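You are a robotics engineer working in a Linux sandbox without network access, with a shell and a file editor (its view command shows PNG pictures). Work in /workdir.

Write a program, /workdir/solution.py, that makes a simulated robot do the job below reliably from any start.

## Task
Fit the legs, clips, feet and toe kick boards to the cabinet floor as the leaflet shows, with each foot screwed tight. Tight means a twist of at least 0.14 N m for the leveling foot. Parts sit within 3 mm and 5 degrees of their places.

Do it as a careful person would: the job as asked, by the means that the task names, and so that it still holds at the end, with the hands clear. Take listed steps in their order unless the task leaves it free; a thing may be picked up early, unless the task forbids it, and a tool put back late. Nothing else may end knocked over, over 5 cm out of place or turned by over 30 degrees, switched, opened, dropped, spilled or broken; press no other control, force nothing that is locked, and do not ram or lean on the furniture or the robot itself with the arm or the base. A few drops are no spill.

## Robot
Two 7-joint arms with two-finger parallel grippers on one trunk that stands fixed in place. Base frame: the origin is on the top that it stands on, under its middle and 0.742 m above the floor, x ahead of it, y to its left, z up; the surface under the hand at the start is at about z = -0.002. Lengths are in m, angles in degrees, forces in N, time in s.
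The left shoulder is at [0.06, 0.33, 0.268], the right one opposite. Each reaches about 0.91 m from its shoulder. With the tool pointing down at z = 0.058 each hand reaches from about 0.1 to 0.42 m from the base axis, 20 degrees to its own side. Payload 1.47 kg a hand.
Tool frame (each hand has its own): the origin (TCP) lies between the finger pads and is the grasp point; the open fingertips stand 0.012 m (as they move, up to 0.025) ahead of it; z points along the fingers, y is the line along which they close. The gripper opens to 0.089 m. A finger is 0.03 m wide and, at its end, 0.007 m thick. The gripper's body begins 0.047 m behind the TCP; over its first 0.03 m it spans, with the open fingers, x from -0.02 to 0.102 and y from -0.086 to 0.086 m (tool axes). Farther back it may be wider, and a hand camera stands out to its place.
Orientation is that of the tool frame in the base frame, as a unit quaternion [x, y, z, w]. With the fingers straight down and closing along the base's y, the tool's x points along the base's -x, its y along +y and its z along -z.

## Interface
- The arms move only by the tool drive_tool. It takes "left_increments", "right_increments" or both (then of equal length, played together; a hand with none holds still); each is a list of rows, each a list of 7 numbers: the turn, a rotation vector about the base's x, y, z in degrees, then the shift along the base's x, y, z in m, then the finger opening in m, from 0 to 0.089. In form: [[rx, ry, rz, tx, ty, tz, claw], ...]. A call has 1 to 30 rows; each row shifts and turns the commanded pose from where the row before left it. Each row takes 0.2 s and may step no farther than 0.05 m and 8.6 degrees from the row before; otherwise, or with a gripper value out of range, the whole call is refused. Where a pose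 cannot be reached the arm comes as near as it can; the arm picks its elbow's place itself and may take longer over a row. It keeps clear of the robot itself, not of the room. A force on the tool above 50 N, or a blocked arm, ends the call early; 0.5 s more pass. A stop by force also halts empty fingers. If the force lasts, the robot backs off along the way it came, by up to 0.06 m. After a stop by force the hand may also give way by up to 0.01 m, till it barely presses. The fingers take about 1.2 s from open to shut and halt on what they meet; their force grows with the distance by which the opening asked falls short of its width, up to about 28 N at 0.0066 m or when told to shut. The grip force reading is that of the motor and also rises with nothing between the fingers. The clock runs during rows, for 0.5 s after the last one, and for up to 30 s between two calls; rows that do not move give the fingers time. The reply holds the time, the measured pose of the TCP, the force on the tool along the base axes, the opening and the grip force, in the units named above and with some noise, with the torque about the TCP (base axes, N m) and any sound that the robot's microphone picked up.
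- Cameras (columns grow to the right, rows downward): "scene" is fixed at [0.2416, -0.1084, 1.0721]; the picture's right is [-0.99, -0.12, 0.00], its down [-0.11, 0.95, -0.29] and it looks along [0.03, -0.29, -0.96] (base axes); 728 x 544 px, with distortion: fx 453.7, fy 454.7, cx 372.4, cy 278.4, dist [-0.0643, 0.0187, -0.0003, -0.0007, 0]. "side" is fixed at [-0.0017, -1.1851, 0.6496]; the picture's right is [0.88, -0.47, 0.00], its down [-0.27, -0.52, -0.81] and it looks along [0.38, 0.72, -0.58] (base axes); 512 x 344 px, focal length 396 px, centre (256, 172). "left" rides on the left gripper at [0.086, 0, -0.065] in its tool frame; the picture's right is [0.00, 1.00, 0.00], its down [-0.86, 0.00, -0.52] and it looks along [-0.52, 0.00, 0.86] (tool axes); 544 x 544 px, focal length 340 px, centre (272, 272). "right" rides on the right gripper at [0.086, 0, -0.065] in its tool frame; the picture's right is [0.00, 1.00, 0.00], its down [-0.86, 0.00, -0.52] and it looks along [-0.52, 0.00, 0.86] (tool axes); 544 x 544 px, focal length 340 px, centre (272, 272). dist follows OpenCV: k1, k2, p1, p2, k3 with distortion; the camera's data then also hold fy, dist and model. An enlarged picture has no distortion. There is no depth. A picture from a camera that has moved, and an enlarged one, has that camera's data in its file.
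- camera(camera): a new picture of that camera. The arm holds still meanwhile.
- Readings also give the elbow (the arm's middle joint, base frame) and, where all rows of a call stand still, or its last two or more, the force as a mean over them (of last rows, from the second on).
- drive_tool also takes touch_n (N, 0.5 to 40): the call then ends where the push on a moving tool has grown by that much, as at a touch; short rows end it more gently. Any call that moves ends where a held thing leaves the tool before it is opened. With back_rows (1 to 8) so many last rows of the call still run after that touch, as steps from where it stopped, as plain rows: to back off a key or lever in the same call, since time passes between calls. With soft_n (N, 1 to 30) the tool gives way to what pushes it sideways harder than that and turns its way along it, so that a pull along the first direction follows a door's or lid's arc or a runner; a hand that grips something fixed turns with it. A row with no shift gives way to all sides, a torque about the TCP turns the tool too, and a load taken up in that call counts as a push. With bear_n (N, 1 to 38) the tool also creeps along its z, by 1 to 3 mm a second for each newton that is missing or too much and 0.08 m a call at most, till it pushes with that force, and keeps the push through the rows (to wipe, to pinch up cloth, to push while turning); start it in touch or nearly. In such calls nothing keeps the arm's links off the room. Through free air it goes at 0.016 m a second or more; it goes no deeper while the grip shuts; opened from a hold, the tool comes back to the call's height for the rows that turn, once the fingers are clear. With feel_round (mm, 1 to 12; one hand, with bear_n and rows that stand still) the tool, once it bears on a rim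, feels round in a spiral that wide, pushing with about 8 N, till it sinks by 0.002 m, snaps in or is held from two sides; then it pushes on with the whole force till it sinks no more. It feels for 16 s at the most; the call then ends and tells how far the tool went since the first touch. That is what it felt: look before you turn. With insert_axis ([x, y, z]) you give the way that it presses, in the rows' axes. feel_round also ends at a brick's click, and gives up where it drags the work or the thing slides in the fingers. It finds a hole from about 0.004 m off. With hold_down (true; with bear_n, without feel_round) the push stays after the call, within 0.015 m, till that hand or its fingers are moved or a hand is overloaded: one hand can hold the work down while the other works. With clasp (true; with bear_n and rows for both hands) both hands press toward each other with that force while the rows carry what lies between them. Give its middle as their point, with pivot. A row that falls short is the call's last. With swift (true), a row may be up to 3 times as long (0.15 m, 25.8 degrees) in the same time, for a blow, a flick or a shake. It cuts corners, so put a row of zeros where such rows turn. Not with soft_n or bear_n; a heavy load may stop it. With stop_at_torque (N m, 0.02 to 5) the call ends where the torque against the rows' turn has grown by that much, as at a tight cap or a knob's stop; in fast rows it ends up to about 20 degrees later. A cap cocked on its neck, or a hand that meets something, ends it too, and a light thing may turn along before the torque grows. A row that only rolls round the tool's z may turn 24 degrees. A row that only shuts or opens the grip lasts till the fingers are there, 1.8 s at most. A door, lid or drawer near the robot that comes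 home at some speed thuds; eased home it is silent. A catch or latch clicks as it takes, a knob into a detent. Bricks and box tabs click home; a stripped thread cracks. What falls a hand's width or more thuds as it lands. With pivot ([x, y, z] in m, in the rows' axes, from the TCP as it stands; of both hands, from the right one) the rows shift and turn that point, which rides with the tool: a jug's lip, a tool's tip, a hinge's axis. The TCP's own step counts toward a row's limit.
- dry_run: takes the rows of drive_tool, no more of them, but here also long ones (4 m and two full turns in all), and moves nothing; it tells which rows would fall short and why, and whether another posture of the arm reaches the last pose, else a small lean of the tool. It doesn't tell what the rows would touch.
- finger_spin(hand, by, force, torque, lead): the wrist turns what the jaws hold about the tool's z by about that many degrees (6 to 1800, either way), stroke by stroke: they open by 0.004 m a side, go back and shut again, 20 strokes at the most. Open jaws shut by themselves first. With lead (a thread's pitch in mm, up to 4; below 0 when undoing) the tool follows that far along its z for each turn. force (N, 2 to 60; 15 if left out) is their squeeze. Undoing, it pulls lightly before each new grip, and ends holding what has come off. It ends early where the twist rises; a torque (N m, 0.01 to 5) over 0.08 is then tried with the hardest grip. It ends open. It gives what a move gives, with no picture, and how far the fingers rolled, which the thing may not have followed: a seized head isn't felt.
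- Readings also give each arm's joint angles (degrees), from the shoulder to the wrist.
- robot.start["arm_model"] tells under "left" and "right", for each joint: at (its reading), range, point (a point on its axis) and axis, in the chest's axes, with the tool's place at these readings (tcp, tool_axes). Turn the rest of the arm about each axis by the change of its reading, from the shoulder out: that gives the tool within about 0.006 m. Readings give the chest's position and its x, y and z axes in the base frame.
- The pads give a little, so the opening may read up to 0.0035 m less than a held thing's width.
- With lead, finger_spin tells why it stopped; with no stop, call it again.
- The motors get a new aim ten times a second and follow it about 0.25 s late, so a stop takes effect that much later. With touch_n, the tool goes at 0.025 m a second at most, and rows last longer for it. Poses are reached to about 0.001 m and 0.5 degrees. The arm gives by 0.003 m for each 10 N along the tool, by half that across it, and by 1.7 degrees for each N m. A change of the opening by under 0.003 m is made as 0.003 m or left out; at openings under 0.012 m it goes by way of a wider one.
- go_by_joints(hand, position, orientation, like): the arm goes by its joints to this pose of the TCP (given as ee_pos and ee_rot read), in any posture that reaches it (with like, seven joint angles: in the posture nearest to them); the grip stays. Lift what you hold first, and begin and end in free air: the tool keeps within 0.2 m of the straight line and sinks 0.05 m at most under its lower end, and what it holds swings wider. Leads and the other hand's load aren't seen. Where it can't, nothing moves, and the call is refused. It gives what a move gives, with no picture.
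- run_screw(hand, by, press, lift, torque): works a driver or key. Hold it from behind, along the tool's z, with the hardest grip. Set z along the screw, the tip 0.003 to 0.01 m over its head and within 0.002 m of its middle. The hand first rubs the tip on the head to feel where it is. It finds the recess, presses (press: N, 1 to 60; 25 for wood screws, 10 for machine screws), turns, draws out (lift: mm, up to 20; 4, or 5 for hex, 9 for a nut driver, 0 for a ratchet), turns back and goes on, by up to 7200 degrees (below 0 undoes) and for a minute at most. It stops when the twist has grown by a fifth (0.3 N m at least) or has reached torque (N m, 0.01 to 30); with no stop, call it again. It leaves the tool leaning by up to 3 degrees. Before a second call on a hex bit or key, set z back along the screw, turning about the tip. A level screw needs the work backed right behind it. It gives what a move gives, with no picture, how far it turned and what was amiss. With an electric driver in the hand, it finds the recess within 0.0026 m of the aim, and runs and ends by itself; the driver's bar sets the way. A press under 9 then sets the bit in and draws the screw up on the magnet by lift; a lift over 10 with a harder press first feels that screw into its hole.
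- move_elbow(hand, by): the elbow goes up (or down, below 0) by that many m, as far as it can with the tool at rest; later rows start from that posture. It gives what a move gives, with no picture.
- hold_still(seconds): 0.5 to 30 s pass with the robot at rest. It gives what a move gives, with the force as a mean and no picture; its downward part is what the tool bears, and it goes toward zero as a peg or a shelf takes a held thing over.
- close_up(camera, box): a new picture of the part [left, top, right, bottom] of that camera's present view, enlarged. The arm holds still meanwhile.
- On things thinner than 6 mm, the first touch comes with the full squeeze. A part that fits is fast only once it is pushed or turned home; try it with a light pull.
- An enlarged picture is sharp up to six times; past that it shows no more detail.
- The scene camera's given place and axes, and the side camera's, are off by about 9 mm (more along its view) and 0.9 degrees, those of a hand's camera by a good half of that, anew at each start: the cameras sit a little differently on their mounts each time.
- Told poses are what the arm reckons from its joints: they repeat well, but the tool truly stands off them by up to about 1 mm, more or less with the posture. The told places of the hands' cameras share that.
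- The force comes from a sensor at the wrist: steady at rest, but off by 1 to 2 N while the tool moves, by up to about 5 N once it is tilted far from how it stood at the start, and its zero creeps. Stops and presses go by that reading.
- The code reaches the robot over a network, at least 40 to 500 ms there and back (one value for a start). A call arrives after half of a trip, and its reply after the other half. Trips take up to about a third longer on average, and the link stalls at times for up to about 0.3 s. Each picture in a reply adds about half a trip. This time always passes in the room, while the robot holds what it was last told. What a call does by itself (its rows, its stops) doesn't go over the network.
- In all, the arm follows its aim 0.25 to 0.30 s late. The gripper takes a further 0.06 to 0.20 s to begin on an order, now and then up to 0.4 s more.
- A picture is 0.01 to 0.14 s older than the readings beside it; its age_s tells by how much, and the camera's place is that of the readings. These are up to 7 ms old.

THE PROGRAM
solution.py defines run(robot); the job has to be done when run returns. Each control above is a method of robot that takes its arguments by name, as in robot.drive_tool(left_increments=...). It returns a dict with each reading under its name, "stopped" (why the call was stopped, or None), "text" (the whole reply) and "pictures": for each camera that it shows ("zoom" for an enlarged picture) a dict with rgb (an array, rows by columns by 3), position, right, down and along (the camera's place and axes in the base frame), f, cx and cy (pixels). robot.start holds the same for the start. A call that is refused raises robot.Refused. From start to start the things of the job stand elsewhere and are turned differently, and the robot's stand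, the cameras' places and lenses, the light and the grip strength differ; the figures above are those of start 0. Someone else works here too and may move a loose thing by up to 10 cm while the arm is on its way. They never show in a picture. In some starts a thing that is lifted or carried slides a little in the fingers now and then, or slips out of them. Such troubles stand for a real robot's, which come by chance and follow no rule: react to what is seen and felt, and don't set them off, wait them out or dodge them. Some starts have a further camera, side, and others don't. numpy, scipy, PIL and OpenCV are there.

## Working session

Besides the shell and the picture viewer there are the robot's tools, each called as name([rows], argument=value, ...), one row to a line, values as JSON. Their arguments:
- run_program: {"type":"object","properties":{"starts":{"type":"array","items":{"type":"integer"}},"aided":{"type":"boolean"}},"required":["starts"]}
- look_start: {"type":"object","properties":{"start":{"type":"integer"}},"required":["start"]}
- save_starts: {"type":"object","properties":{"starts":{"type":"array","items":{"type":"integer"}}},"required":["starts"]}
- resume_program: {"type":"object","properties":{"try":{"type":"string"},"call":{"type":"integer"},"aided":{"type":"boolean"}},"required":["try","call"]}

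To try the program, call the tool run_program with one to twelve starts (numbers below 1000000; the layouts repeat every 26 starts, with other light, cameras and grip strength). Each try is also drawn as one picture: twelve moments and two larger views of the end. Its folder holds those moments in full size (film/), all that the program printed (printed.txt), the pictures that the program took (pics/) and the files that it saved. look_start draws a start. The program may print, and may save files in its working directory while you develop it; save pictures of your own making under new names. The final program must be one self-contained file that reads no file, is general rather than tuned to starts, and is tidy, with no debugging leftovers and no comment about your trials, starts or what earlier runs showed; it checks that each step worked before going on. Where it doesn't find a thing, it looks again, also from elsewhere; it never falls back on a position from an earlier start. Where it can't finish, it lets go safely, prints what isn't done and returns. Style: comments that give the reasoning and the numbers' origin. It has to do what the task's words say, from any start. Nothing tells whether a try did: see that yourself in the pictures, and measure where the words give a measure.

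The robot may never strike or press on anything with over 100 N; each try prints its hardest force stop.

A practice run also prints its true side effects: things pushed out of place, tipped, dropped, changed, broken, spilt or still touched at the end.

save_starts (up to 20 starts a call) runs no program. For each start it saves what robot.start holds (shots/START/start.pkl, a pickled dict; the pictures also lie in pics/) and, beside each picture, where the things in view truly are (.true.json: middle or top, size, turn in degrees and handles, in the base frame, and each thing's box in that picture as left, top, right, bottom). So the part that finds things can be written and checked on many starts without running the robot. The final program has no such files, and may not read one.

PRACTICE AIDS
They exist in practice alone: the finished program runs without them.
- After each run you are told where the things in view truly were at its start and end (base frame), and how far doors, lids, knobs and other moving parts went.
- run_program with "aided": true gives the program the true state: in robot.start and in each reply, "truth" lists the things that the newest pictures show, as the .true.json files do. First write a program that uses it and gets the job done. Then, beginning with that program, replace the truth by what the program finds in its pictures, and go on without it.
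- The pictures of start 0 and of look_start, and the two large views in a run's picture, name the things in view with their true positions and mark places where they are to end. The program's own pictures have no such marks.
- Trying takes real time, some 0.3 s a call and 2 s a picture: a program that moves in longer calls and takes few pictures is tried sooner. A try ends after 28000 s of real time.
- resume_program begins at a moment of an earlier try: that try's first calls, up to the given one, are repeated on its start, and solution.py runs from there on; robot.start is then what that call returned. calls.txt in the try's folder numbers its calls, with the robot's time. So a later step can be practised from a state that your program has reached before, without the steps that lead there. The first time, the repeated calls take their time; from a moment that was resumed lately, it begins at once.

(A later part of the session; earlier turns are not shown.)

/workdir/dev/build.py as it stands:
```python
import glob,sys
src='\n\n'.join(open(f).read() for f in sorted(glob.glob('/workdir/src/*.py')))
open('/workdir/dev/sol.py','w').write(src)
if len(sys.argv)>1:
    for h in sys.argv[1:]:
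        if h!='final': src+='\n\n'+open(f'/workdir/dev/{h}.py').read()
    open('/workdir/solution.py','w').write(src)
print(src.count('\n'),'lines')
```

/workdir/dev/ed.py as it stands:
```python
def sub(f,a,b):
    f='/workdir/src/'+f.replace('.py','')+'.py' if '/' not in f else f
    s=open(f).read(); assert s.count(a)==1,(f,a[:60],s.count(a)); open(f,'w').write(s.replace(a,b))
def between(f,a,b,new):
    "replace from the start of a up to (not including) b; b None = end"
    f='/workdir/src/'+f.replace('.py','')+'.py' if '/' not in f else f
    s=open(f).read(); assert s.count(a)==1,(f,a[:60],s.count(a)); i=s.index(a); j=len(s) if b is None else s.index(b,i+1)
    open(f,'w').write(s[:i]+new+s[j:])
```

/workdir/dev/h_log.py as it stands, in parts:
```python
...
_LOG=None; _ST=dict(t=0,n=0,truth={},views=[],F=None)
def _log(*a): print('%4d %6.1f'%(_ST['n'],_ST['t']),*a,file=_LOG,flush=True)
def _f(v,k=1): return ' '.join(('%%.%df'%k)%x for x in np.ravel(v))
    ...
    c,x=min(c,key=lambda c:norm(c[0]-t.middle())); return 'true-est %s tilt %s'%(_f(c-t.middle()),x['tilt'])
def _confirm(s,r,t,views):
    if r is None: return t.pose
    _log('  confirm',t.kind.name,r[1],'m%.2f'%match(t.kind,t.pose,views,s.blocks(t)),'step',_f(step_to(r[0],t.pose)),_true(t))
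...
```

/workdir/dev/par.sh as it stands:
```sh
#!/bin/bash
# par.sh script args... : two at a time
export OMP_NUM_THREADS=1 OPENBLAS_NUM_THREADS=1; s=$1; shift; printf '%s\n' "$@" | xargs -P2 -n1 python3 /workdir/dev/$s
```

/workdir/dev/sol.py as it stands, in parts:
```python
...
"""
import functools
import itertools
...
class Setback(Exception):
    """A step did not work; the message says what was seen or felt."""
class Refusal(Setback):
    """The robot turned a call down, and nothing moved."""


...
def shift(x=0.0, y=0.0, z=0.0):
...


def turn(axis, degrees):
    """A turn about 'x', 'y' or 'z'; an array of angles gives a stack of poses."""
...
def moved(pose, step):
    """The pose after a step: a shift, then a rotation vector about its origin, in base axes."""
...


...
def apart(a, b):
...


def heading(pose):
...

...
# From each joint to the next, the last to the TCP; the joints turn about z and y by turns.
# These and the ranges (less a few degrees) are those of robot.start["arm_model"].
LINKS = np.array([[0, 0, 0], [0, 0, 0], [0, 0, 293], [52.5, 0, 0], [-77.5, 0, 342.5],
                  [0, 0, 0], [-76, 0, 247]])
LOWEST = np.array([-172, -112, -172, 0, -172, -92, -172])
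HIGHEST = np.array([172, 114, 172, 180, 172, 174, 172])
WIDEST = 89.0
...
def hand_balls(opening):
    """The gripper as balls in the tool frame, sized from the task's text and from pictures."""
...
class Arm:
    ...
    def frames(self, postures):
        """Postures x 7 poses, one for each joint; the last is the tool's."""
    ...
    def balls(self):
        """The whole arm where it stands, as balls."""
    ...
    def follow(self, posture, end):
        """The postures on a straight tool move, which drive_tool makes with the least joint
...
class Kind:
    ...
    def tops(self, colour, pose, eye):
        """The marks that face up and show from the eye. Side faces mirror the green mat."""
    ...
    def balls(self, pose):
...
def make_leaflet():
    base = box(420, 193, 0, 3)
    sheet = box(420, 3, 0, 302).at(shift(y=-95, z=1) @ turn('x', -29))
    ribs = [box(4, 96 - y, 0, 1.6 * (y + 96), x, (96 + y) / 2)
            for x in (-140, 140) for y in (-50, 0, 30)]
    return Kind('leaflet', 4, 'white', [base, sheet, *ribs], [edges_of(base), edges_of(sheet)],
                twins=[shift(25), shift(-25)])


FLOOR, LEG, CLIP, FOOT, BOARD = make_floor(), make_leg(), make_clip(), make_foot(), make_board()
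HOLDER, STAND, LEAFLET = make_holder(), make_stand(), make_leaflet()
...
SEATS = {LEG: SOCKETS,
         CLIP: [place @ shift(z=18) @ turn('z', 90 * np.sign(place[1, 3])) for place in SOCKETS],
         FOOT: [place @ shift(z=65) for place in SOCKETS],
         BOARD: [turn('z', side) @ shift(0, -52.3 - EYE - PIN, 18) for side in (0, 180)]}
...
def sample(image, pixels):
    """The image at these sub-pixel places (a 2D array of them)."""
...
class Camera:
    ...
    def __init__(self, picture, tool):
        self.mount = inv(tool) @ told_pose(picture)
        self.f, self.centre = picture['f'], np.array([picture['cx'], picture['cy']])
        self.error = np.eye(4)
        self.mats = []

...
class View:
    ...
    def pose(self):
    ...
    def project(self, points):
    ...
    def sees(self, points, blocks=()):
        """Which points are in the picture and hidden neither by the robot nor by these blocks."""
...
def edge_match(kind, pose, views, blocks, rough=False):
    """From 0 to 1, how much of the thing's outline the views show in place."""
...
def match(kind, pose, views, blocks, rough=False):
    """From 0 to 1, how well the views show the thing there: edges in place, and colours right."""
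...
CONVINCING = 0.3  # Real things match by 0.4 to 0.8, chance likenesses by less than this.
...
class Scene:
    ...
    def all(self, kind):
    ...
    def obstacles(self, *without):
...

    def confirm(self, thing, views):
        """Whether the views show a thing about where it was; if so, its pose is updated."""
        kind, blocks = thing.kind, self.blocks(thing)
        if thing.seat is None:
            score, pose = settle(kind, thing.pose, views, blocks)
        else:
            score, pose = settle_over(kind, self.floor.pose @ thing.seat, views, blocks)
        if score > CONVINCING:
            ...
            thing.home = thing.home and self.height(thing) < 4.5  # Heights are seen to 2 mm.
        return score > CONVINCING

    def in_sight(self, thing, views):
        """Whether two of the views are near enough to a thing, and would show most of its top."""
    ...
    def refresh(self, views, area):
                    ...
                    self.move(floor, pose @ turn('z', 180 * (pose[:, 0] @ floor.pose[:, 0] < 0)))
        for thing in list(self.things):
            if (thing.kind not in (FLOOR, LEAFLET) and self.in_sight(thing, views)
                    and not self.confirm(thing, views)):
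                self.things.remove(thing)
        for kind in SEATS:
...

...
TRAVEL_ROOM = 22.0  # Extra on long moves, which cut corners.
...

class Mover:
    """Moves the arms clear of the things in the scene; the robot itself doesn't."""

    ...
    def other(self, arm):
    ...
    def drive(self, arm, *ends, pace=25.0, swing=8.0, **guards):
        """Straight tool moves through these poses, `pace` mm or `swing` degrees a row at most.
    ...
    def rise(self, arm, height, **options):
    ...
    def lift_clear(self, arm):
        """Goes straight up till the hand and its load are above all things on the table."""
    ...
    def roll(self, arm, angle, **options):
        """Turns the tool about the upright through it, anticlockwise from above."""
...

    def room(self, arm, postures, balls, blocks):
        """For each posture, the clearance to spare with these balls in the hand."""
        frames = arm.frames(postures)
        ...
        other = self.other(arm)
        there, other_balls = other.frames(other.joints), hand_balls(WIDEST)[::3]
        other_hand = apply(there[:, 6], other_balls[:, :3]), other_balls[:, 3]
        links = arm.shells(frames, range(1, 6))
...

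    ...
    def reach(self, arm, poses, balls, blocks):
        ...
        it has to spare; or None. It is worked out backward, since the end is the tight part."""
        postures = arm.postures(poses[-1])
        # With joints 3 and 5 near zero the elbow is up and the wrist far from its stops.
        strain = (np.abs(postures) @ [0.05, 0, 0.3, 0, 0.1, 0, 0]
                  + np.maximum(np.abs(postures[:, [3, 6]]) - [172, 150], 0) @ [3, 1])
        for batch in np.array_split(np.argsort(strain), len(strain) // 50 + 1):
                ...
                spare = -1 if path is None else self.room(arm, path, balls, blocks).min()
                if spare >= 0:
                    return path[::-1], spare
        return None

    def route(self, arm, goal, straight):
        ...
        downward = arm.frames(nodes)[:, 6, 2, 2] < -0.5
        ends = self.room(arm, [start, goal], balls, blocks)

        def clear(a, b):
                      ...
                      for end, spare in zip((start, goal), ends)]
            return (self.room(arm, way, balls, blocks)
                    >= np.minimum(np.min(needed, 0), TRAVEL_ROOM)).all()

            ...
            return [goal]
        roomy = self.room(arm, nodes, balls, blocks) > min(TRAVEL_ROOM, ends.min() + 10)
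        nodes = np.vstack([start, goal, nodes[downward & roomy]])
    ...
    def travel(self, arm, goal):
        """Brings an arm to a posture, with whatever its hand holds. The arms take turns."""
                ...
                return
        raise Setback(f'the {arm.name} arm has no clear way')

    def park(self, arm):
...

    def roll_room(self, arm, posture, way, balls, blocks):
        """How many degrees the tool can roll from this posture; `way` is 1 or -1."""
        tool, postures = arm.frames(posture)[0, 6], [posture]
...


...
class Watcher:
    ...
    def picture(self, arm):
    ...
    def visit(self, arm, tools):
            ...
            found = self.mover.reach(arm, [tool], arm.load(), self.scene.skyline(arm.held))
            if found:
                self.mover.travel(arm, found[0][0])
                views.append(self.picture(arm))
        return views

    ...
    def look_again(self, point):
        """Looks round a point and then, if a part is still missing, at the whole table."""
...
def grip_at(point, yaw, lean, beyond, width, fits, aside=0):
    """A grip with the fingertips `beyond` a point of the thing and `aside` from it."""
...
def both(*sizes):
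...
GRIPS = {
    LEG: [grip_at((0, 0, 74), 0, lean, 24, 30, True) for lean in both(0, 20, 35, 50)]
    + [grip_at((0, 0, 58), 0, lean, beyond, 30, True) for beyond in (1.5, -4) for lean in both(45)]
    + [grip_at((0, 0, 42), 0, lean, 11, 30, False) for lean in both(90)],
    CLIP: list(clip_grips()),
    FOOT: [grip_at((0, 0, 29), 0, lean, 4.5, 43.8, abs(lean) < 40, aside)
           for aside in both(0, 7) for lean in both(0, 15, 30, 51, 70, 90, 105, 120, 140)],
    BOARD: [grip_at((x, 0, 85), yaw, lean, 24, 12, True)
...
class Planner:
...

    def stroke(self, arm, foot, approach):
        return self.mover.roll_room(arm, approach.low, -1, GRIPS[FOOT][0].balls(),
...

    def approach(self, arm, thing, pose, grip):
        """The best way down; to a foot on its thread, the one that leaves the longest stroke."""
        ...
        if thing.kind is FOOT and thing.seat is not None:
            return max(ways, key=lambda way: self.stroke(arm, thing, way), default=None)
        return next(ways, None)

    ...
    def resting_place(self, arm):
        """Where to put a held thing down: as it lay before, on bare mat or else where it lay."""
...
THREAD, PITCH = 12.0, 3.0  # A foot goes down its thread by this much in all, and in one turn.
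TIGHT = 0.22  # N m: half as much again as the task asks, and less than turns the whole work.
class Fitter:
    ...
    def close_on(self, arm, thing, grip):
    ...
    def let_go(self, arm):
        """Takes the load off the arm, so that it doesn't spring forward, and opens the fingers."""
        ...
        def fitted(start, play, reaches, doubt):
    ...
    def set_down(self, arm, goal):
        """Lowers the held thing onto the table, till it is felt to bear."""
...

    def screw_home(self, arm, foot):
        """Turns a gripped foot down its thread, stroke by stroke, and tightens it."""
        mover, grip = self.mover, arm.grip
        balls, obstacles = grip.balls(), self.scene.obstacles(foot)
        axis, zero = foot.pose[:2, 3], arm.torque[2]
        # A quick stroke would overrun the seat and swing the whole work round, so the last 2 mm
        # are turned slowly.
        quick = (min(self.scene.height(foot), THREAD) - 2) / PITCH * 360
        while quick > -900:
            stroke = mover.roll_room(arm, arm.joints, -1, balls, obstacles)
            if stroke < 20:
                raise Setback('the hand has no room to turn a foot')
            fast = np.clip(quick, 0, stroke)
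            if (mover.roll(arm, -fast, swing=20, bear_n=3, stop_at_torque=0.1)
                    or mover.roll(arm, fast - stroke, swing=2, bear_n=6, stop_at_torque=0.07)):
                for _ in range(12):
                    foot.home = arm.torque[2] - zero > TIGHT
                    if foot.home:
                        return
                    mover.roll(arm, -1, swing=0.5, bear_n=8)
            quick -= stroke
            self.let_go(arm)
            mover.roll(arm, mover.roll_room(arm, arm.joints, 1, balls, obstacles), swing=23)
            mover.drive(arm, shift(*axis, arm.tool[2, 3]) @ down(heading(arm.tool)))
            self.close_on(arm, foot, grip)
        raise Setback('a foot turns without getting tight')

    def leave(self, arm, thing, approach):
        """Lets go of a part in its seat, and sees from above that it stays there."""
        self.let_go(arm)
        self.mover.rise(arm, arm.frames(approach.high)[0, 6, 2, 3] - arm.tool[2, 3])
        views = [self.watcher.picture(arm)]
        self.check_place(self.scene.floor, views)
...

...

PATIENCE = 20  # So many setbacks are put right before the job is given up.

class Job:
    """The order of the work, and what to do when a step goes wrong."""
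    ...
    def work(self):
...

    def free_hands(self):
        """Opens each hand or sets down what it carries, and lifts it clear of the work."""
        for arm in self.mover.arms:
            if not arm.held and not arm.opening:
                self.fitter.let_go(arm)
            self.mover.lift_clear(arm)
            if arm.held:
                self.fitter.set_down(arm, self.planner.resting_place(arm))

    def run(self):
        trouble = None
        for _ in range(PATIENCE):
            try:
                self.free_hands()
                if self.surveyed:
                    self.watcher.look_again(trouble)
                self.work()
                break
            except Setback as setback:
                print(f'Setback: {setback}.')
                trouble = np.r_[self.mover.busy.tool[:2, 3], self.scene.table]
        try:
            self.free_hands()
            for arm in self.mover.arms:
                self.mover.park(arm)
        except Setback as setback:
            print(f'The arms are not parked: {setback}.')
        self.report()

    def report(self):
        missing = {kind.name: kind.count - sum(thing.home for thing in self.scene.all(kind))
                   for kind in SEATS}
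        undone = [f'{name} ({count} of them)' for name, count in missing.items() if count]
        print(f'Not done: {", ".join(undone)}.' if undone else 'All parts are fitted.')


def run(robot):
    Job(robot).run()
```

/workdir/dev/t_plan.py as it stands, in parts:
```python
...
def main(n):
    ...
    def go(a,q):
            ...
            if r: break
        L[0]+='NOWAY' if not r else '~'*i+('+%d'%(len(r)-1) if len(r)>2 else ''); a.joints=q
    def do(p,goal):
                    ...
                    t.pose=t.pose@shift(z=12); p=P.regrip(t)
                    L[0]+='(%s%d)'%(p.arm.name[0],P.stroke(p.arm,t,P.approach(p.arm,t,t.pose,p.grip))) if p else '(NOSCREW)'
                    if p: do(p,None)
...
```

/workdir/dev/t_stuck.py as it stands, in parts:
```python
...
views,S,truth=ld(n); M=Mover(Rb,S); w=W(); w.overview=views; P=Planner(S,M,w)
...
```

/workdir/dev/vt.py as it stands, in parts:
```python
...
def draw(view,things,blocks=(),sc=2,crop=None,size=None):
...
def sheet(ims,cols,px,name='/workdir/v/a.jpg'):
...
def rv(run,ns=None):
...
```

```bash
cd /workdir && cat > /tmp/e.py <<'E'
from ed import *
sub('20_arm','''# These and the ranges (less a few degrees) are those of robot.start["arm_model"].
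''','''# These and the ranges (less a few degrees) are those of robot.start["arm_model"]. Joint 6 stays
# above zero, though: at -12 the wrist is singular, and the robot carries nothing through there.
''')
sub('20_arm','-172, -92, -172]','-172, 2, -172]')
sub('30_parts','twins=[shift(25), shift(-25)])','twins=[turn(\'z\', 180), shift(25), shift(-25)])')
sub('40_vision','''        self.f, self.centre = picture['f'], np.array([picture['cx'], picture['cy']])
        self.error''','''        self.error''')
sub('70_grips','''for lean in both(0, 15, 30, 51, 70, 90, 105, 120, 140)],''','''for lean in both(0, 15, 30, 51, 70, 90, 105)]
    + [grip_at((0, 0, 8), 0, lean, 2, 14.6, False) for lean in both(135, 122, 148)],''')
sub('45_scene','''    def confirm(self, thing, views):''','''    def confirm(self, thing, views, needed=CONVINCING):''')
sub('45_scene','''        return score > CONVINCING''','''        return score > needed''')
sub('45_scene','''        for thing in list(self.things):
            if (thing.kind not in (FLOOR, LEAFLET) and self.in_sight(thing, views)
                    and not self.confirm(thing, views)):''','''        for thing in list(self.things):
            # Fitted parts hide and shade each other, and one that was felt home needs less proof.
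            if (thing.kind not in (FLOOR, LEAFLET) and self.in_sight(thing, views)
                    and not self.confirm(thing, views, CONVINCING * (0.6 if thing.home else 1))):''')
sub('50_motion',"raise Setback(f'the {arm.name} arm has no clear way')","raise Refusal(f'the {arm.name} arm has no clear way')")
sub('00_head','"""The robot turned a call down, and nothing moved."""','"""A move could not be made, and no harm was done."""')
sub('00_head','import functools','import contextlib\nimport functools')
sub('60_looking','''            if found:
                self.mover.travel(arm, found[0][0])
                views.append(self.picture(arm))''','''            if found:
                with contextlib.suppress(Refusal):
                    self.mover.travel(arm, found[0][0])
                    views.append(self.picture(arm))''')
between('80_fitting','    def screw_home','    def leave','''    def screw_home(self, arm, foot):
        """Turns a gripped foot down its thread, stroke by stroke, and tightens it."""
        mover, gripped, zero = self.mover, arm.tool, arm.torque[2]
        stroke = self.planner.stroke(arm, foot, arm.joints)
        if stroke < 20:
            raise Setback('the hand has no room to turn a foot')

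        def rolled():
            return (heading(gripped) - heading(arm.tool) + 5) % 360 - 5

        height, turned = min(self.scene.height(foot), THREAD), 0
        # A quick stroke would overrun the seat and swing the whole work round, so the last 2 mm
        # are turned slowly. Running free, the thread takes 0.04 N m.
        quick = (height - 2) / PITCH * 360
        for _ in range(int((quick + 900) / stroke) + 3):
            fast = np.clip(quick - turned, 0, stroke)
            seated = (mover.roll(arm, -fast, swing=20, bear_n=3, stop_at_torque=0.1)
                      or mover.roll(arm, fast - stroke, swing=4, bear_n=6, stop_at_torque=0.08))
            # From there the twist grows by 0.01 N m a degree. It reads true only at rest.
            for _ in np.arange(rolled(), min(rolled() + 24, stroke + 3), 1.5) if seated else ():
                mover.roll(arm, -1.5, swing=0.75, bear_n=8)
                foot.home = arm.torque[2] - zero > TIGHT
                if foot.home:
                    return
            turned += rolled()
            self.let_go(arm)
            mover.roll(arm, rolled(), swing=23)
            mover.drive(arm, shift(z=-min(turned / 360 * PITCH, height)) @ gripped)
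            self.close_on(arm, foot, arm.grip)
        raise Setback('a foot turns without getting tight')

''')
between('70_grips','    def stroke','    def approach(','''    def stroke(self, arm, foot, posture):
        """How many degrees the tool can turn a foot clockwise from this posture."""
        tool, postures = arm.frames(posture)[0, 6], [posture]
        for angle in range(10, 330, 10):
            path = arm.follow(postures[-1], moved(tool, [0, 0, 0, 0, 0, -angle]))
            if path is None:
                break
            postures.append(path[-1])
        room = self.mover.room(arm, postures, GRIPS[FOOT][0].balls(), self.scene.obstacles(foot))
        return 10 * int(np.argmin(np.r_[room[1:] >= min(room[0], 0), False]))

''')
sub('70_grips','self.stroke(arm, thing, way), default','self.stroke(arm, thing, way.low), default')
between('50_motion','\n    def roll_room',None,'')
between('90_job','    def free_hands',None,'''    def free_hands(self):
        """Opens each hand or sets down what it carries, and lifts it clear of the work."""
        for arm in self.mover.arms:
            if not arm.held and not arm.opening:
                self.fitter.let_go(arm)
            self.mover.lift_clear(arm)
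            if arm.held:
                self.fitter.set_down(arm, self.planner.resting_place(arm))

    def missing(self):
        return {kind.name: kind.count - sum(thing.home for thing in self.scene.all(kind))
                for kind in SEATS}

    def persevere(self):
        """Works, and after each setback looks again where it came, till nothing more helps."""
        trouble, setbacks = None, []
        while len(setbacks) < 5 * PATIENCE and setbacks.count(self.missing()) < PATIENCE:
            try:
                self.free_hands()
                if self.surveyed:
                    self.watcher.look_again(trouble)
                self.work()
                return
            except Setback as setback:
                print(f'Setback: {setback}.')
                trouble = np.r_[self.mover.busy.tool[:2, 3], self.scene.table]
                setbacks.append(self.missing())

    def retire(self):
        """Leaves both hands empty and clear of the work, as far as each step allows."""
        with contextlib.suppress(Setback):
            self.free_hands()
        for arm in self.mover.arms:
            with contextlib.suppress(Setback):
                if arm.held:  # No way to a free place: it is lowered onto whatever is below.
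                    self.mover.rise(arm, self.scene.table - arm.tool[2, 3], pace=3, touch_n=4)
                    self.fitter.let_go(arm)
                    self.mover.lift_clear(arm)
                self.mover.park(arm)


def run(robot):
    job = Job(robot)
    job.persevere()
    job.retire()
    undone = [f'{name} ({count} of them)' for name, count in job.missing().items() if count]
    print(f'Not fitted: {", ".join(undone)}.' if undone else 'All parts are fitted.')
''')
sub('90_job',"PATIENCE = 20  # So many setbacks are put right before the job is given up.","PATIENCE = 7  # After so many setbacks with no further part fitted, the job is given up.")
sub('/workdir/dev/t_plan.py',"P.approach(p.arm,t,t.pose,p.grip)))","P.approach(p.arm,t,t.pose,p.grip).low))")
sub('/workdir/dev/h_log.py',"def _log(*a): print(","_print=print\ndef print(*a):\n    if not str(a[0]).startswith('Setback'): _print(*a)\nPATIENCE=4\ndef _log(*a): _print(")
E
PYTHONPATH=dev python3 /tmp/e.py && python3 dev/build.py h_log && time dev/par.sh t_plan.py 0 1 2 4 7 8 9 13 16 19 21 23
```

```text
1918 lines
0 14s  slide[10.  3.] |leg r0 r1 r0 r0 |clip r0 r0 r0 r0 |foot r0(r320) r0(r320) r0(r320) r0(r320) |board r0 r0
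1 15s  slide[29. -8.] |leg r0 r0 r2 r2 |clip r0 r0 r5 viar2(229,20,0) r5 |foot r0(r320) r0(r220) r0(r320) r0(r240) |board r0 r0
4 14s  slide[20.  0.] |leg r0 r0 r0 r0 |clip r0 r0 r0 r0 |foot r0(r320) r0(r320) r2(r190) r0(r320) |board r0 r0
2 20s  |leg l0 l2 r3 r0 |clip r0 r0 r0 viar29(347,257,0) r1 |foot r0(r320) r0(r320) r0(r200) viar10(126,-100,51) r2(r320) |board r0 r0
7 16s  |leg r0 r0 r0 r0 |clip r0 r4 r0 r0 |foot r0(r320) r0(r320) r0(r320) viar8(286,250,51) r4(r320) |board r0 r0
8 14s  |leg r9 r1 r0 r0 |clip r0 r0 r0 r0 |foot r0(r320) r0(r320) r0(r320) r0(r320) |board r0 r0
13 19s  |leg r0 r0 r0 r0 |clip r0 r0 r0 r0 |foot r0(r320) r0(r320) r0(r320) viar11(330,130,51) r3(r320) |board r0 r0
9 41s  |leg l0 l1 l0 l1 |clip l49 r0 viar14(299,420,0) viar14(99,110,0) r0 viar2(289,-430,0) r0 |foot r0(r320) r0(r320) r0(r320) viar37(320,-419,51)+2 r0~+2(r320) |board r0 r0
16 24s  |leg l0 l0 l7 l0 |clip l49 r0 r5 viar18(320,339,0) r0 |foot l2(l320) r0(r320) r0(r320) r0(r320) |board r20 l0
19 21s  slide[35. 20.] |leg r0 r0 r0 r7 |clip r0 r0 r0 viar2(239,110,0) r4 |foot r0(r320) r0(r240) r0(r220) r0(r320) |board r0 r26
21 15s  slide[ 35. -20.] |leg r0 r0 r7 r0 |clip r0 r0 r4 r5 |foot r0(r320) r1(r170) r3(r60) r3(r290) |board r0 r0
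23 60s  slide[10.  3.] |leg r0 r0 r0 r0 |clip r0 r0 r1 r1 |foot r0(r320) r0(r300) r4(r200) r4NOWAY+2(r320) |board r0 r0
real	2m50.882s
user	4m36.354s
sys	0m2.578s
```

```bash
cd /workdir && sed -i "s/        L\[0\]+='NOWAY' if not r/        if not r or i: print(a.joints.round(),q.round(),M.room(a,[a.joints,q],a.load(),S.blocks(a.held)),a.held)\n&/" dev/t_plan.py && python3 dev/t_plan.py 23
```

```text
[  33.  -26.   -6.  132.   -3.   73. -160.] [109.  71. 102. 166. -11.  73. -99.] [37.1   0.82] None
23 58s  slide[10.  3.] |leg r0 r0 r0 r0 |clip r0 r0 r1 r1 |foot r0(r320) r0(r300) r4(r200) r4NOWAY+2(r320) |board r0 r0
```

```bash
cd /workdir && cat > /tmp/e.py <<'E'
from ed import *
sub('50_motion','''        # With joints 3 and 5 near zero the elbow is up and the wrist far from its stops.
''','''        # With joints 3 and 5 near zero the elbow is up and the wrist far from its stops.
        postures = postures[np.abs(postures[:, 2]) < 70]
''')
E
PYTHONPATH=dev python3 /tmp/e.py && python3 dev/build.py h_log && time dev/par.sh t_plan.py 23 9 16 21 2 19
```

```text
1919 lines
[-170.   90.   93.  167.  -42.   57.  -62.] [ 50.   5. -41. 130. -25.  90. 153.] [10.5  34.55] None
9 32s  |leg l0 l1 l0 l1 |clip l49 r0 viar14(299,420,0) viar14(99,110,0) r0 viar2(289,-430,0) r0 |foot r0(r320) r0(r320) r0(r320) viar37(320,-419,51)+2 r0~+2(r320) |board r0 r0
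[  33.  -26.   -6.  132.   -3.   73. -160.] [109.  71. 102. 166. -11.  73. -99.] [37.1   0.82] None
23 56s  slide[10.  3.] |leg r0 r0 r0 r0 |clip r0 r0 r1 r1 |foot r0(r320) r0(r300) r4(r200) r4NOWAY+2(r320) |board r0 r0
21 12s  slide[ 35. -20.] |leg r0 r0 r7 r0 |clip r0 r4 r5 r5 |foot r0(r320) r1(r170) r3(r60) r3(r290) |board r0 r0
2 16s  |leg l0 l2 r3 r0 |clip r0 r0 r1 viar29(347,257,0) r5 |foot r0(r320) r0(r320) r0(r180) viar10(126,-100,51) r2(r320) |board r0 r0
19 17s  slide[35. 20.] |leg r0 r1 r0 r7 |clip r0 r0 r0 viar2(239,110,0) r4 |foot r0(r320) r0(r240) r0(r220) r0(r320) |board r0 r26
[ -75.   -3.    8.  120.    0.   63. -154.] [ 137. -103.   65.   58.  105.   70.   17.] [34.97  7.8 ] None
[ 137. -103.   65.   58.  105.   70.   17.] [-65. -46.  -7. 166.  36.  51. -88.] [ 7.8  23.69] <sol.Thing object at 0x7ffb410cd8d0>
16 107s  |leg l0 l0 l7 l0 |clip l49NOWAYNOWAY r4 r5 viar18(320,339,0) r0 |foot l2(l320) r0(r320) r0(r320) r0(r320) |board r21 l0
real	2m19.910s
user	4m0.603s
sys	0m1.365s
```

```bash
cd /workdir && cat > /tmp/e.py <<'E'
from ed import *
sub('50_motion','''        postures = postures[np.abs(postures[:, 2]) < 70]
''','')
sub('50_motion','''        postures = arm.postures(poses[-1])
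''','''        postures = arm.postures(poses[-1])
        postures = postures[elbow_up(postures)]
''')
sub('50_motion','''                if spare >= 0:
''','''                if spare >= 0 and elbow_up(path).all():
''')
sub('50_motion','''class Mover:''','''def elbow_up(postures):
    """Postures with the elbow low, at the side or behind, are hard to get into and out of."""
    return (np.abs(postures[:, 2]) < 70) & (postures[:, 1] > -80)


class Mover:''')
sub('50_motion',"the elbow is up and the wrist far","the elbow is highest and the wrist far")
E
PYTHONPATH=dev python3 /tmp/e.py && python3 dev/build.py h_log && time dev/par.sh t_plan.py 23 9 16
```

```text
1924 lines
9 22s  |leg l0 l1 l0 l1 |clip l49 r0 viar14(299,420,0) viar14(102,102,0) r0 viar2(289,-430,0) r0 |foot r0(r320) r0(r320) r0(r320) viar37(330,-423,51) r0(r320) |board r0 r0
16 18s  |leg l0 l0 l7 l0 |clip l53 l4 r5 viar18(320,339,0) r0 |foot r4(r320) r0(r320) r0(r320) r0(r320) |board r21 l0Traceback (most recent call last):
  File "/workdir/dev/t_plan.py", line 44, in <module>
    for n in sys.argv[1:]: main(n)
                           ~~~~^^^
  File "/workdir/dev/t_plan.py", line 31, in main
    L[0]+=' %s%d'%(p.arm.name[0],gi(p)); do(p,P.over(p.goal)); t=p.thing
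                                         ~~^^^^^^^^^^^^^^^^^^
  File "/workdir/dev/t_plan.py", line 21, in do
    a.held,a.grip,a.width=p.thing,p.grip,p.grip.width; go(a,P.approach(a,p.thing,goal,p.grip).high); a.held=None; a.width+=GAPE
                                                            ^^^^^^^^^^^^^^^^^^^^^^^^^^^^^^^^^^^^^^
AttributeError: 'NoneType' object has no attribute 'high'

real	0m41.291s
user	1m6.615s
sys	0m0.642s
```

```bash
cd /workdir && cat > /tmp/e.py <<'E'
from ed import *
sub('50_motion','''    def room(self, arm, postures, balls, blocks):
        """For each posture, the clearance to spare with these balls in the hand."""''','''    def room(self, arm, postures, balls, blocks, now=False):
        """For each posture, the clearance to spare with these balls in the hand. The other arm is
        taken as it stands `now`, or else as parked."""''')
sub('50_motion','''        there, other_balls = other.frames(other.joints), hand_balls(WIDEST)[::3]
''','''        there = other.frames(other.joints if now else other.parked)
        other_balls = hand_balls(WIDEST)[::3]
''')
sub('50_motion','''        ends = self.room(arm, [start, goal], balls, blocks)
''','''        room = functools.partial(self.room, arm, balls=balls, blocks=blocks, now=True)
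        ends = room([start, goal])
''')
sub('50_motion','''            return (self.room(arm, way, balls, blocks)
                    >= np.minimum(np.min(needed, 0), TRAVEL_ROOM)).all()''','''            return (room(way) >= np.minimum(np.min(needed, 0), TRAVEL_ROOM)).all()''')
sub('50_motion','self.room(arm, nodes, balls, blocks) >','room(nodes) >')
E
PYTHONPATH=dev python3 /tmp/e.py && python3 dev/build.py h_log && time dev/par.sh t_plan.py 23 9 16 21
```

```text
1926 lines
23 15s  slide[10.  3.] |leg l0 r0 r0 r0 |clip r0 r0 r1 r4 |foot r0(r320) r0(r300) r4(r200) viar5(329,70,0) r0(r320) |board r0 l5
9 23s  |leg l0 l1 l0 l1 |clip r8 r0 viar14(299,420,0) l0 vial3(299,420,0) l5 |foot l0(l320) r0(r320) r0(l320) vial37(320,423,51)+2 l2(l320) |board l0 r0
16 14s  |leg l0 l0 l7 l0 |clip r0 r0 r5 viar18(320,339,0) l0 |foot l2(l320) r0(r320) r0(r320) r0(l320) |board l20 l0
21 13s  slide[ 35. -20.] |leg r0 r1 r7 r1 |clip r0 r4 r5 r43 |foot r0(r320) r1(r170) r3(r60) r3(r290) |board r0 r0
real	0m36.965s
user	1m6.108s
sys	0m0.867s
```

run_program(starts=[0,3,8,5], aided=true)

```text
start 0: the program ran to its end; ended at 241 s after 139 calls; force stops 0; side effects: none; picture: runs/021_start0/film.png
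truly, at the start (base frame, m): cabinet floor middle [0.32, -0.337, 0.018], turned -90.0 degrees; cabinet leg middle [0.086, -0.201, 0.041], turned 29.0 degrees; toe kick clip middle [0.363, -0.825, 0.005], turned -104.0 degrees; cabinet leg middle [0.314, -0.07, 0.041], turned -90.0 degrees; toe kick clip middle [0.144, -0.527, 0.005], turned 143.0 degrees; cabinet leg middle [0.297, 0.017, 0.041], turned 16.0 degrees; toe kick clip middle [0.259, -0.791, 0.005], turned -30.0 degrees; cabinet leg middle [0.156, -0.091, 0.041], turned 37.0 degrees; toe kick clip middle [0.454, -0.785, 0.005], turned -35.0 degrees; toe kick board middle [0.328, -0.154, 0.048], turned -176.0 degrees; toe kick board middle [0.339, -0.53, 0.048], turned 3.0 degrees; leveling foot middle [0.197, -0.609, 0.02], turned -153.0 degrees; leveling foot middle [0.105, -0.663, 0.016], turned 11.0 degrees; leveling foot middle [0.233, -0.709, 0.016], turned -85.0 degrees; leveling foot middle [0.366, -0.72, 0.016], turned -25.0 degrees; leaflet middle [0.588, -0.132, 0.131], turned 91.0 degrees
truly, at the end (base frame, m): cabinet floor middle [0.327, -0.334, 0.018], turned -89.0 degrees; cabinet leg middle [0.292, -0.358, 0.033], turned -169.0 degrees; toe kick clip middle [0.363, -0.825, 0.005], turned -104.0 degrees; cabinet leg middle [0.314, -0.07, 0.041], turned -90.0 degrees; toe kick clip middle [0.144, -0.527, 0.005], turned 143.0 degrees; cabinet leg middle [0.297, 0.017, 0.041], turned 16.0 degrees; toe kick clip middle [0.259, -0.791, 0.005], turned -30.0 degrees; cabinet leg middle [0.381, -0.423, 0.062], turned 1.0 degrees; toe kick clip middle [0.454, -0.785, 0.005], turned -35.0 degrees; toe kick board middle [0.328, -0.154, 0.048], turned -176.0 degrees; toe kick board middle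 [0.339, -0.53, 0.048], turned 3.0 degrees; leveling foot middle [0.197, -0.609, 0.02], turned -153.0 degrees; leveling foot middle [0.105, -0.663, 0.016], turned 11.0 degrees; leveling foot middle [0.233, -0.709, 0.016], turned -85.0 degrees; leveling foot middle [0.366, -0.72, 0.016], turned -25.0 degrees; board stand middle [0.339, -0.537, 0.007], turned 3.0 degrees
CRASH TypeError('_confirm() takes 4 positional arguments but 5 were given')

start 3: the program ran to its end; ended at 512 s after 253 calls; force stops 0; side effects: none; picture: runs/021_start3/film.png
truly, at the start (base frame, m): cabinet floor middle [0.359, -0.209, 0.017], turned -91.0 degrees; cabinet leg middle [0.18, -0.141, 0.04], turned -175.0 degrees; toe kick clip middle [0.192, -0.62, 0.004], turned 81.0 degrees; cabinet leg middle [0.093, -0.131, 0.04], turned -32.0 degrees; toe kick clip middle [0.171, -0.301, 0.004], turned 94.0 degrees; cabinet leg middle [0.314, 0.187, 0.04], turned 39.0 degrees; toe kick clip middle [0.301, -0.672, 0.004], turned 111.0 degrees; cabinet leg middle [0.086, 0.098, 0.04], turned 170.0 degrees; toe kick clip middle [0.275, -0.596, 0.004], turned -99.0 degrees; toe kick board middle [0.314, 0.017, 0.047], turned -165.0 degrees; toe kick board middle [0.359, -0.404, 0.047], turned -2.0 degrees; leveling foot middle [0.076, -0.458, 0.015], turned -165.0 degrees; leveling foot middle [0.47, -0.598, 0.015], turned -12.0 degrees; leveling foot middle [0.189, -0.479, 0.015], turned 92.0 degrees; leveling foot middle [0.473, -0.496, 0.02], turned -83.0 degrees; leaflet middle [0.589, 0.001, 0.13], turned 93.0 degrees
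truly, at the end (base frame, m): cabinet floor middle [0.361, -0.206, 0.017], turned -92.0 degrees; cabinet leg middle [0.417, -0.118, 0.061], turned -2.0 degrees; toe kick clip middle [0.295, -0.292, 0.043], turned -92.0 degrees; cabinet leg middle [0.314, -0.114, 0.061], turned -2.0 degrees; toe kick clip middle [0.171, -0.301, 0.004], turned 94.0 degrees; cabinet leg middle [0.409, -0.297, 0.061], turned 88.0 degrees; toe kick clip middle [0.304, -0.113, 0.043], turned -93.0 degrees; cabinet leg middle [0.305, -0.293, 0.061], turned 178.0 degrees; toe kick clip middle [0.42, -0.298, 0.043], turned 87.0 degrees; toe kick board middle [0.314, 0.017, 0.047], turned -165.0 degrees; toe kick board middle [0.359, -0.404, 0.047], turned -2.0 degrees; leveling foot middle [0.076, -0.458, 0.015], turned -165.0 degrees; leveling foot middle [0.47, -0.598, 0.015], turned -12.0 degrees; leveling foot middle [0.189, -0.479, 0.015], turned 92.0 degrees; leveling foot middle [0.473, -0.496, 0.02], turned -83.0 degrees; board stand middle [0.359, -0.411, 0.006], turned -2.0 degrees
CRASH TypeError('_confirm() takes 4 positional arguments but 5 were given')

start 8: the program ran to its end; ended at 373 s after 183 calls; force stops 0; side effects: none; picture: runs/021_start8/film.png
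truly, at the start (base frame, m): cabinet floor middle [0.358, -0.407, 0.019], turned -77.0 degrees; cabinet leg middle [0.125, -0.394, 0.042], turned -139.0 degrees; toe kick clip middle [0.139, -0.787, 0.006], turned 6.0 degrees; cabinet leg middle [0.107, -0.206, 0.042], turned -82.0 degrees; toe kick clip middle [0.379, -0.799, 0.006], turned 0.0 degrees; cabinet leg middle [0.347, -0.088, 0.042], turned 130.0 degrees; toe kick clip middle [0.235, -0.881, 0.006], turned -40.0 degrees; cabinet leg middle [0.17, -0.095, 0.042], turned -162.0 degrees; toe kick clip middle [0.456, -0.83, 0.006], turned -139.0 degrees; toe kick board middle [0.318, -0.229, 0.049], turned -178.0 degrees; toe kick board middle [0.38, -0.616, 0.049], turned 14.0 degrees; leveling foot middle [0.15, -0.624, 0.017], turned -169.0 degrees; leveling foot middle [0.191, -0.482, 0.017], turned -91.0 degrees; leveling foot middle [0.312, -0.792, 0.017], turned -161.0 degrees; leveling foot middle [0.502, -0.68, 0.022], turned -84.0 degrees; short black tile middle [0.287, 0.26, 0.004], turned -81.0 degrees
truly, at the end (base frame, m): cabinet floor middle [0.358, -0.407, 0.019], turned -77.0 degrees; cabinet leg middle [0.429, -0.483, 0.063], turned -167.0 degrees; toe kick clip middle [0.139, -0.787, 0.006], turned 6.0 degrees; cabinet leg middle [0.287, -0.331, 0.063], turned -77.0 degrees; toe kick clip middle [0.379, -0.799, 0.006], turned 0.0 degrees; cabinet leg middle [0.328, -0.507, 0.063], turned -167.0 degrees; toe kick clip middle [0.235, -0.881, 0.006], turned -40.0 degrees; cabinet leg middle [0.388, -0.309, 0.063], turned -77.0 degrees; toe kick clip middle [0.456, -0.83, 0.006], turned -139.0 degrees; toe kick board middle [0.318, -0.229, 0.049], turned -178.0 degrees; toe kick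 board middle [0.38, -0.616, 0.049], turned 14.0 degrees; leveling foot middle [0.15, -0.624, 0.017], turned -169.0 degrees; leveling foot middle [0.191, -0.482, 0.017], turned -91.0 degrees; leveling foot middle [0.312, -0.792, 0.017], turned -161.0 degrees; leveling foot middle [0.502, -0.68, 0.022], turned -84.0 degrees; board stand middle [0.381, -0.623, 0.008], turned 14.0 degrees
CRASH TypeError('_confirm() takes 4 positional arguments but 5 were given')

start 5: the program ran to its end; ended at 320 s after 172 calls; force stops 0; side effects: none; picture: runs/021_start5/film.png
truly, at the start (base frame, m): cabinet floor middle [0.348, -0.359, 0.017], turned -85.0 degrees; cabinet leg middle [0.415, -0.079, 0.04], turned -79.0 degrees; toe kick clip middle [0.194, -0.788, 0.004], turned -110.0 degrees; cabinet leg middle [0.216, 0.037, 0.04], turned 48.0 degrees; toe kick clip middle [0.086, -0.717, 0.004], turned -174.0 degrees; cabinet leg middle [0.139, -0.219, 0.04], turned 20.0 degrees; toe kick clip middle [0.13, -0.498, 0.004], turned -178.0 degrees; cabinet leg middle [0.359, -0.042, 0.04], turned 42.0 degrees; toe kick clip middle [0.448, -0.788, 0.004], turned 26.0 degrees; toe kick board middle [0.194, -0.066, 0.042], turned 1.0 degrees; toe kick board middle [0.34, -0.55, 0.047], turned 11.0 degrees; leveling foot middle [0.277, -0.742, 0.015], turned 106.0 degrees; leveling foot middle [0.343, -0.737, 0.015], turned -84.0 degrees; leveling foot middle [0.397, -0.66, 0.02], turned -89.0 degrees; leveling foot middle [0.469, -0.658, 0.02], turned -89.0 degrees; leaflet middle [0.584, -0.136, 0.13], turned 92.0 degrees
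truly, at the end (base frame, m): cabinet floor middle [0.349, -0.359, 0.017], turned -85.0 degrees; cabinet leg middle [0.416, -0.081, 0.04], turned -79.0 degrees; toe kick clip middle [0.194, -0.788, 0.004], turned -110.0 degrees; cabinet leg middle [0.409, -0.444, 0.061], turned 95.0 degrees; toe kick clip middle [0.086, -0.717, 0.004], turned -174.0 degrees; cabinet leg middle [0.392, -0.264, 0.061], turned -175.0 degrees; toe kick clip middle [0.13, -0.498, 0.004], turned -178.0 degrees; cabinet leg middle [0.306, -0.454, 0.061], turned 95.0 degrees; toe kick clip middle [0.448, -0.788, 0.004], turned 26.0 degrees; toe kick board middle [0.194, -0.066, 0.042], turned 1.0 degrees; toe kick board middle [0.34, -0.55, 0.047], turned 11.0 degrees; leveling foot middle [0.277, -0.742, 0.015], turned 106.0 degrees; leveling foot middle [0.343, -0.737, 0.015], turned -84.0 degrees; leveling foot middle [0.397, -0.66, 0.02], turned -89.0 degrees; leveling foot middle [0.469, -0.658, 0.02], turned -89.0 degrees; leaflet middle [0.584, -0.136, 0.13], turned 92.0 degrees
CRASH TypeError('_confirm() takes 4 positional arguments but 5 were given')
```

```bash
cd /workdir && sed -i 's/def _confirm(s,r,t,views):/def _confirm(s,r,t,views,*a):/' dev/h_log.py; for s in 0 3 8 5; do echo "-- $s"; grep -B7 -m1 "!!" runs/021_start$s/log.txt | cut -c1-170; done
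```

```text
-- 0
 120  211.6   confirm leg True m0.55 step 0.8 0.3 -0.0 -0.0 -0.0 0.2 true-est -0.0 1.1 0.1 tilt 0
 121  216.2    r d19(0.1 0.6 0.2 -93.4) to5 [84.8 -202.7 119.8|-149.9 t20.1] F -0.1 -0.1 0.2 T0.00 w45.9 
 122  216.2   confirm leg True m0.54 step 0.1 0.4 0.0 -0.0 -0.0 -0.2 true-est -0.1 0.8 0.1 tilt 0
 123  219.1    r d11(-0.0 1.4 1.0 -47.0) to5 [86.6 -202.0 72.4|-150.3 t20.1] F 0.1 0.0 0.1 T-0.01 w45.9 
 124  220.5    r d1(0.0 0.0 0.0 0.0)  [86.5 -202.0 72.4|-150.3 t20.1] F -0.1 0.0 0.1 T0.00 w30.0 
 125  222.7    r d8(0.0 0.0 0.0 140.0)  [86.4 -202.1 212.5|-150.3 t19.9] F -0.1 0.0 -0.6 T-0.01 w30.0 
 126  225.8    r go  [275.4 -373.2 240.3|105.4 t19.5] F 0.1 0.1 0.0 T0.01 w0.0 STOP stopped (right hand): the held thing left the tool; the comm heard: thud
 126  225.8 !! SETBACK a leg slipped out of the fingers
-- 3
 236  484.9    r d9(0.0 6.8 6.3 -1.2)  [314.9 -112.1 128.6|177.7 t0.5] F -0.8 -0.8 3.7 T0.01 w39.9 
 237  487.4    r d12(-0.1 -1.6 -1.5 -11.2) to8 [314.3 -112.0 125.9|177.6 t0.5] F -0.1 -0.4 0.7 T0.01 w39.9 STOP stopped in row 10 (right hand): the force on the tool chan
 238  493.5    r d27(-0.0 -1.0 -1.6 -79.2) to26 [314.9 -113.8 62.0|177.2 t0.4] F -0.3 0.2 1.0 T0.01 w39.9 STOP stopped in row 27 (right hand): the force on the tool chang
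 239  494.8    r d1(0.0 0.0 0.0 0.0)  [314.9 -113.9 61.9|177.2 t0.4] F 0.1 0.2 0.0 T0.01 w56.1 
 240  496.7    r d6(0.0 0.0 0.0 143.6)  [314.1 -114.4 205.3|177.2 t0.4] F -0.1 -0.1 -0.5 T0.01 w56.1 
 241  496.7   confirm cabinet floor True m0.77 step 0.1 0.4 0.0 -0.0 0.0 0.0 true-est -0.3 -0.6 0.1 tilt 0
 241  496.7   confirm clip True m0.49 step 0.6 -0.0 1.6 0.0 0.0 -0.2 true-est 1.0 -0.1 -2.0 tilt 0
 241  496.7 !! SETBACK no clip can be found and reached
-- 8
 165  346.4    r d6(0.0 0.0 0.0 143.5)  [285.6 -331.3 239.2|103.0 t19.9] F 0.1 0.6 0.2 T-0.01 w46.3 
 166  346.4   confirm cabinet floor True m0.76 step -0.1 0.2 -0.0 -0.0 0.0 0.1 true-est 0.4 0.3 -1.0 tilt 0
 166  346.4   confirm leg True m0.36 step 0.5 0.1 0.0 -0.0 0.0 -0.1 true-est 0.2 0.2 -1.1 tilt 0
 166  346.4 == fit_part right clip[137.9 -776.0 0.5|-83.9 t0.0] g0 [-90.0 -52.3 39.0|-90.0 t0.0]
 167  348.2    r d1(0.0 0.0 0.0 0.0)  [285.9 -331.3 239.0|103.0 t20.1] F 0.2 0.3 0.6 T-0.02 w56.4 
 168  351.2    r go  [137.4 -776.8 166.4|-83.9 t0.1] F 0.1 0.4 0.2 T-0.01 w56.4 
 170  352.6   confirm clip False m0.21 step 0.0 0.0 0.0 0.0 0.0 0.0 true-est -0.0 -0.7 -1.5 tilt 0
 170  352.6 !! SETBACK a clip is not where it was
-- 5
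 150  290.9    r go  [416.5 -79.0 161.8|12.0 t0.2] F -0.4 -0.2 0.0 T-0.01 w46.0 
 152  292.0   confirm leg True m0.42 step 0.0 -0.0 0.0 -0.0 -0.0 -0.4 true-est -1.0 -0.2 -0.3 tilt 0
 153  295.0    r d10(-0.5 -0.6 0.2 -46.0) to5 [415.4 -78.7 116.5|11.5 t0.0] F -0.3 -0.2 0.1 T-0.01 w46.0 
 154  295.0   confirm leg True m0.41 step -0.3 -0.1 0.0 -0.0 -0.0 -0.5 true-est -0.7 -0.1 -0.3 tilt 0
 155  298.1    r d10(-0.5 0.3 -0.2 -44.2) to5 [415.2 -79.2 72.6|11.0 t0.0] F -0.3 -0.1 0.2 T-0.01 w46.0 
 156  299.6    r d1(0.0 0.0 0.0 0.0)  [415.0 -79.3 72.1|11.0 t0.0] F -0.5 -0.1 0.2 T-0.02 w30.0 
 157  301.0    r d5(0.0 0.0 0.0 90.0)  [415.2 -79.2 144.4|11.0 t0.1] F -0.5 -0.1 0.1 T-0.02 w0.0 STOP stopped in row 5 (right hand): the held thing left the tool;
 157  301.0 !! SETBACK a leg slipped out of the fingers
```

```bash
cd /workdir && cat dev/t_stuck.py; grep -A22 " table " runs/021_start3/log.txt | cut -c13-70 | grep -v "leg\|foot \[" ; rm -f v/a.jpg; cat > /tmp/b.py <<'E'
import sys; sys.path.insert(0,'dev')
from vt import *
V=rv('021_start8'); v=V[170]; S=v.S
t=min(S.all(CLIP),key=lambda t:apart(t.pose,v.pose()))
print(edge_match(CLIP,t.pose,[v],[]),match(CLIP,t.pose,[v],[]))
m=CLIP.tops('white',t.pose,v.pose()[:3,3]); print(np.percentile(sample(v.tone,v.project(m[None])[0])[0],[20,50,80],axis=0), v.camera.mats[-3:])
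V3=rv('021_start3'); p=[171,-301,4]
vs=sorted([w for w in V3.values() if w.sees(np.array([p],float))[0]],key=lambda w:norm(w.pose()[:3,3]-p))
sheet([draw(v,[t])]+[draw(w,V3[241].S.all(CLIP)) for w in vs[:2]],3,520)
E
python3 /tmp/b.py
```

```text
import sys; sys.path.insert(0,'/workdir/dev')
from vt import *
class Rb: start=pickle.load(open('/workdir/shots/0/start.pkl','rb'))
class W: pass
n,x,y=map(int,sys.argv[1:4])
views,S,truth=ld(n); M=Mover(Rb,S); w=W(); w.overview=views; P=Planner(S,M,w)
for a in M.arms: a.joints=a.parked
t=min(S.things,key=lambda t:norm(t.middle()[:2]-[x,y])); k=t.kind
for kk in SEATS:
    for o in S.loose(kk):
        if o is not t: o.seat=S.free_seats(kk)[0]; o.pose=S.floor.pose@o.seat
    if kk is k: break
R=[]
for i,g in enumerate(GRIPS[k]):
    for sp in np.arange(0,360,360/k.spins):
        T=t.pose@turn('z',sp)@g.tool; b=g.balls(); c=apply(T[None],b[:,:3])
        if abs(T[2,1])>.14 or T[2,2]>-.5: continue
        a1=clearance(c,b[:,3],COLUMNS)[0]-SELF_ROOM; a2=clearance(c,b[:,3],S.blocks(t))[0]-HAND_ROOM
        rr=[max(M.room(a,p,b,S.obstacles(t))) if len(p:=a.postures(T)) else -99 for a in M.arms] if min(a1,a2)>-15 else [-99,-99]
        R.append((max(rr),i,sp,a1,a2,rr))
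for r in sorted(R,reverse=True)[:6]: print('g%d spin %d col %.1f blocks %.1f'%r[1:5],np.round(r[5],1),'fits',GRIPS[k][r[1]].fits,'w',GRIPS[k][r[1]].width)
print([(a.name,[i for i,q in enumerate(GRIPS[k]) if q is g]) for a,g in P.takes(t,t.pose,GRIPS[k])])
print([s[:2,3].tolist() for s in itertools.islice(P.spots(t),14)])
table -2.57 1.56 1.15 14.61 0.10 0.14 0.09; 0.78 -1.30 -13
   cabinet floor [358.5 -208.5 -2.6|89.3 t0.0]
   leaflet [589.7 0.9 -2.6|92.9 t0.0]
   leaflet [570.1 460.6 -2.6|-87.2 t0.0]
   leaflet [632.5 -478.6 -2.6|-84.2 t0.0]
   board [311.5 24.3 2.4|-165.2 t0.0]
   board [358.4 -411.6 2.7|-1.8 t0.6]
   board stand [358.4 -410.8 -2.6|178.3 t0.0]
   board stand [311.5 24.3 -2.6|14.8 t0.0]
   foot holder [365.3 -508.3 -2.6|97.0 t0.0]
   clip [160.2 -302.3 -2.6|4.7 t0.0]
   clip [284.6 -597.3 -2.6|170.6 t0.0]
   clip [181.2 -617.9 -2.6|-8.7 t0.0]
   clip [291.4 -675.5 -2.6|21.3 t0.0]
0.6060815191308612 0.20739192670302348
[[0.15 0.05 0.02]
 [0.17 0.08 0.19]
 [0.17 0.08 0.22]] [array([-0.16, -0.08,  5.19], dtype=float32), array([-0.17, -0.08,  5.33], dtype=float32), array([-0.18, -0.08,  5.28], dtype=float32)]
```

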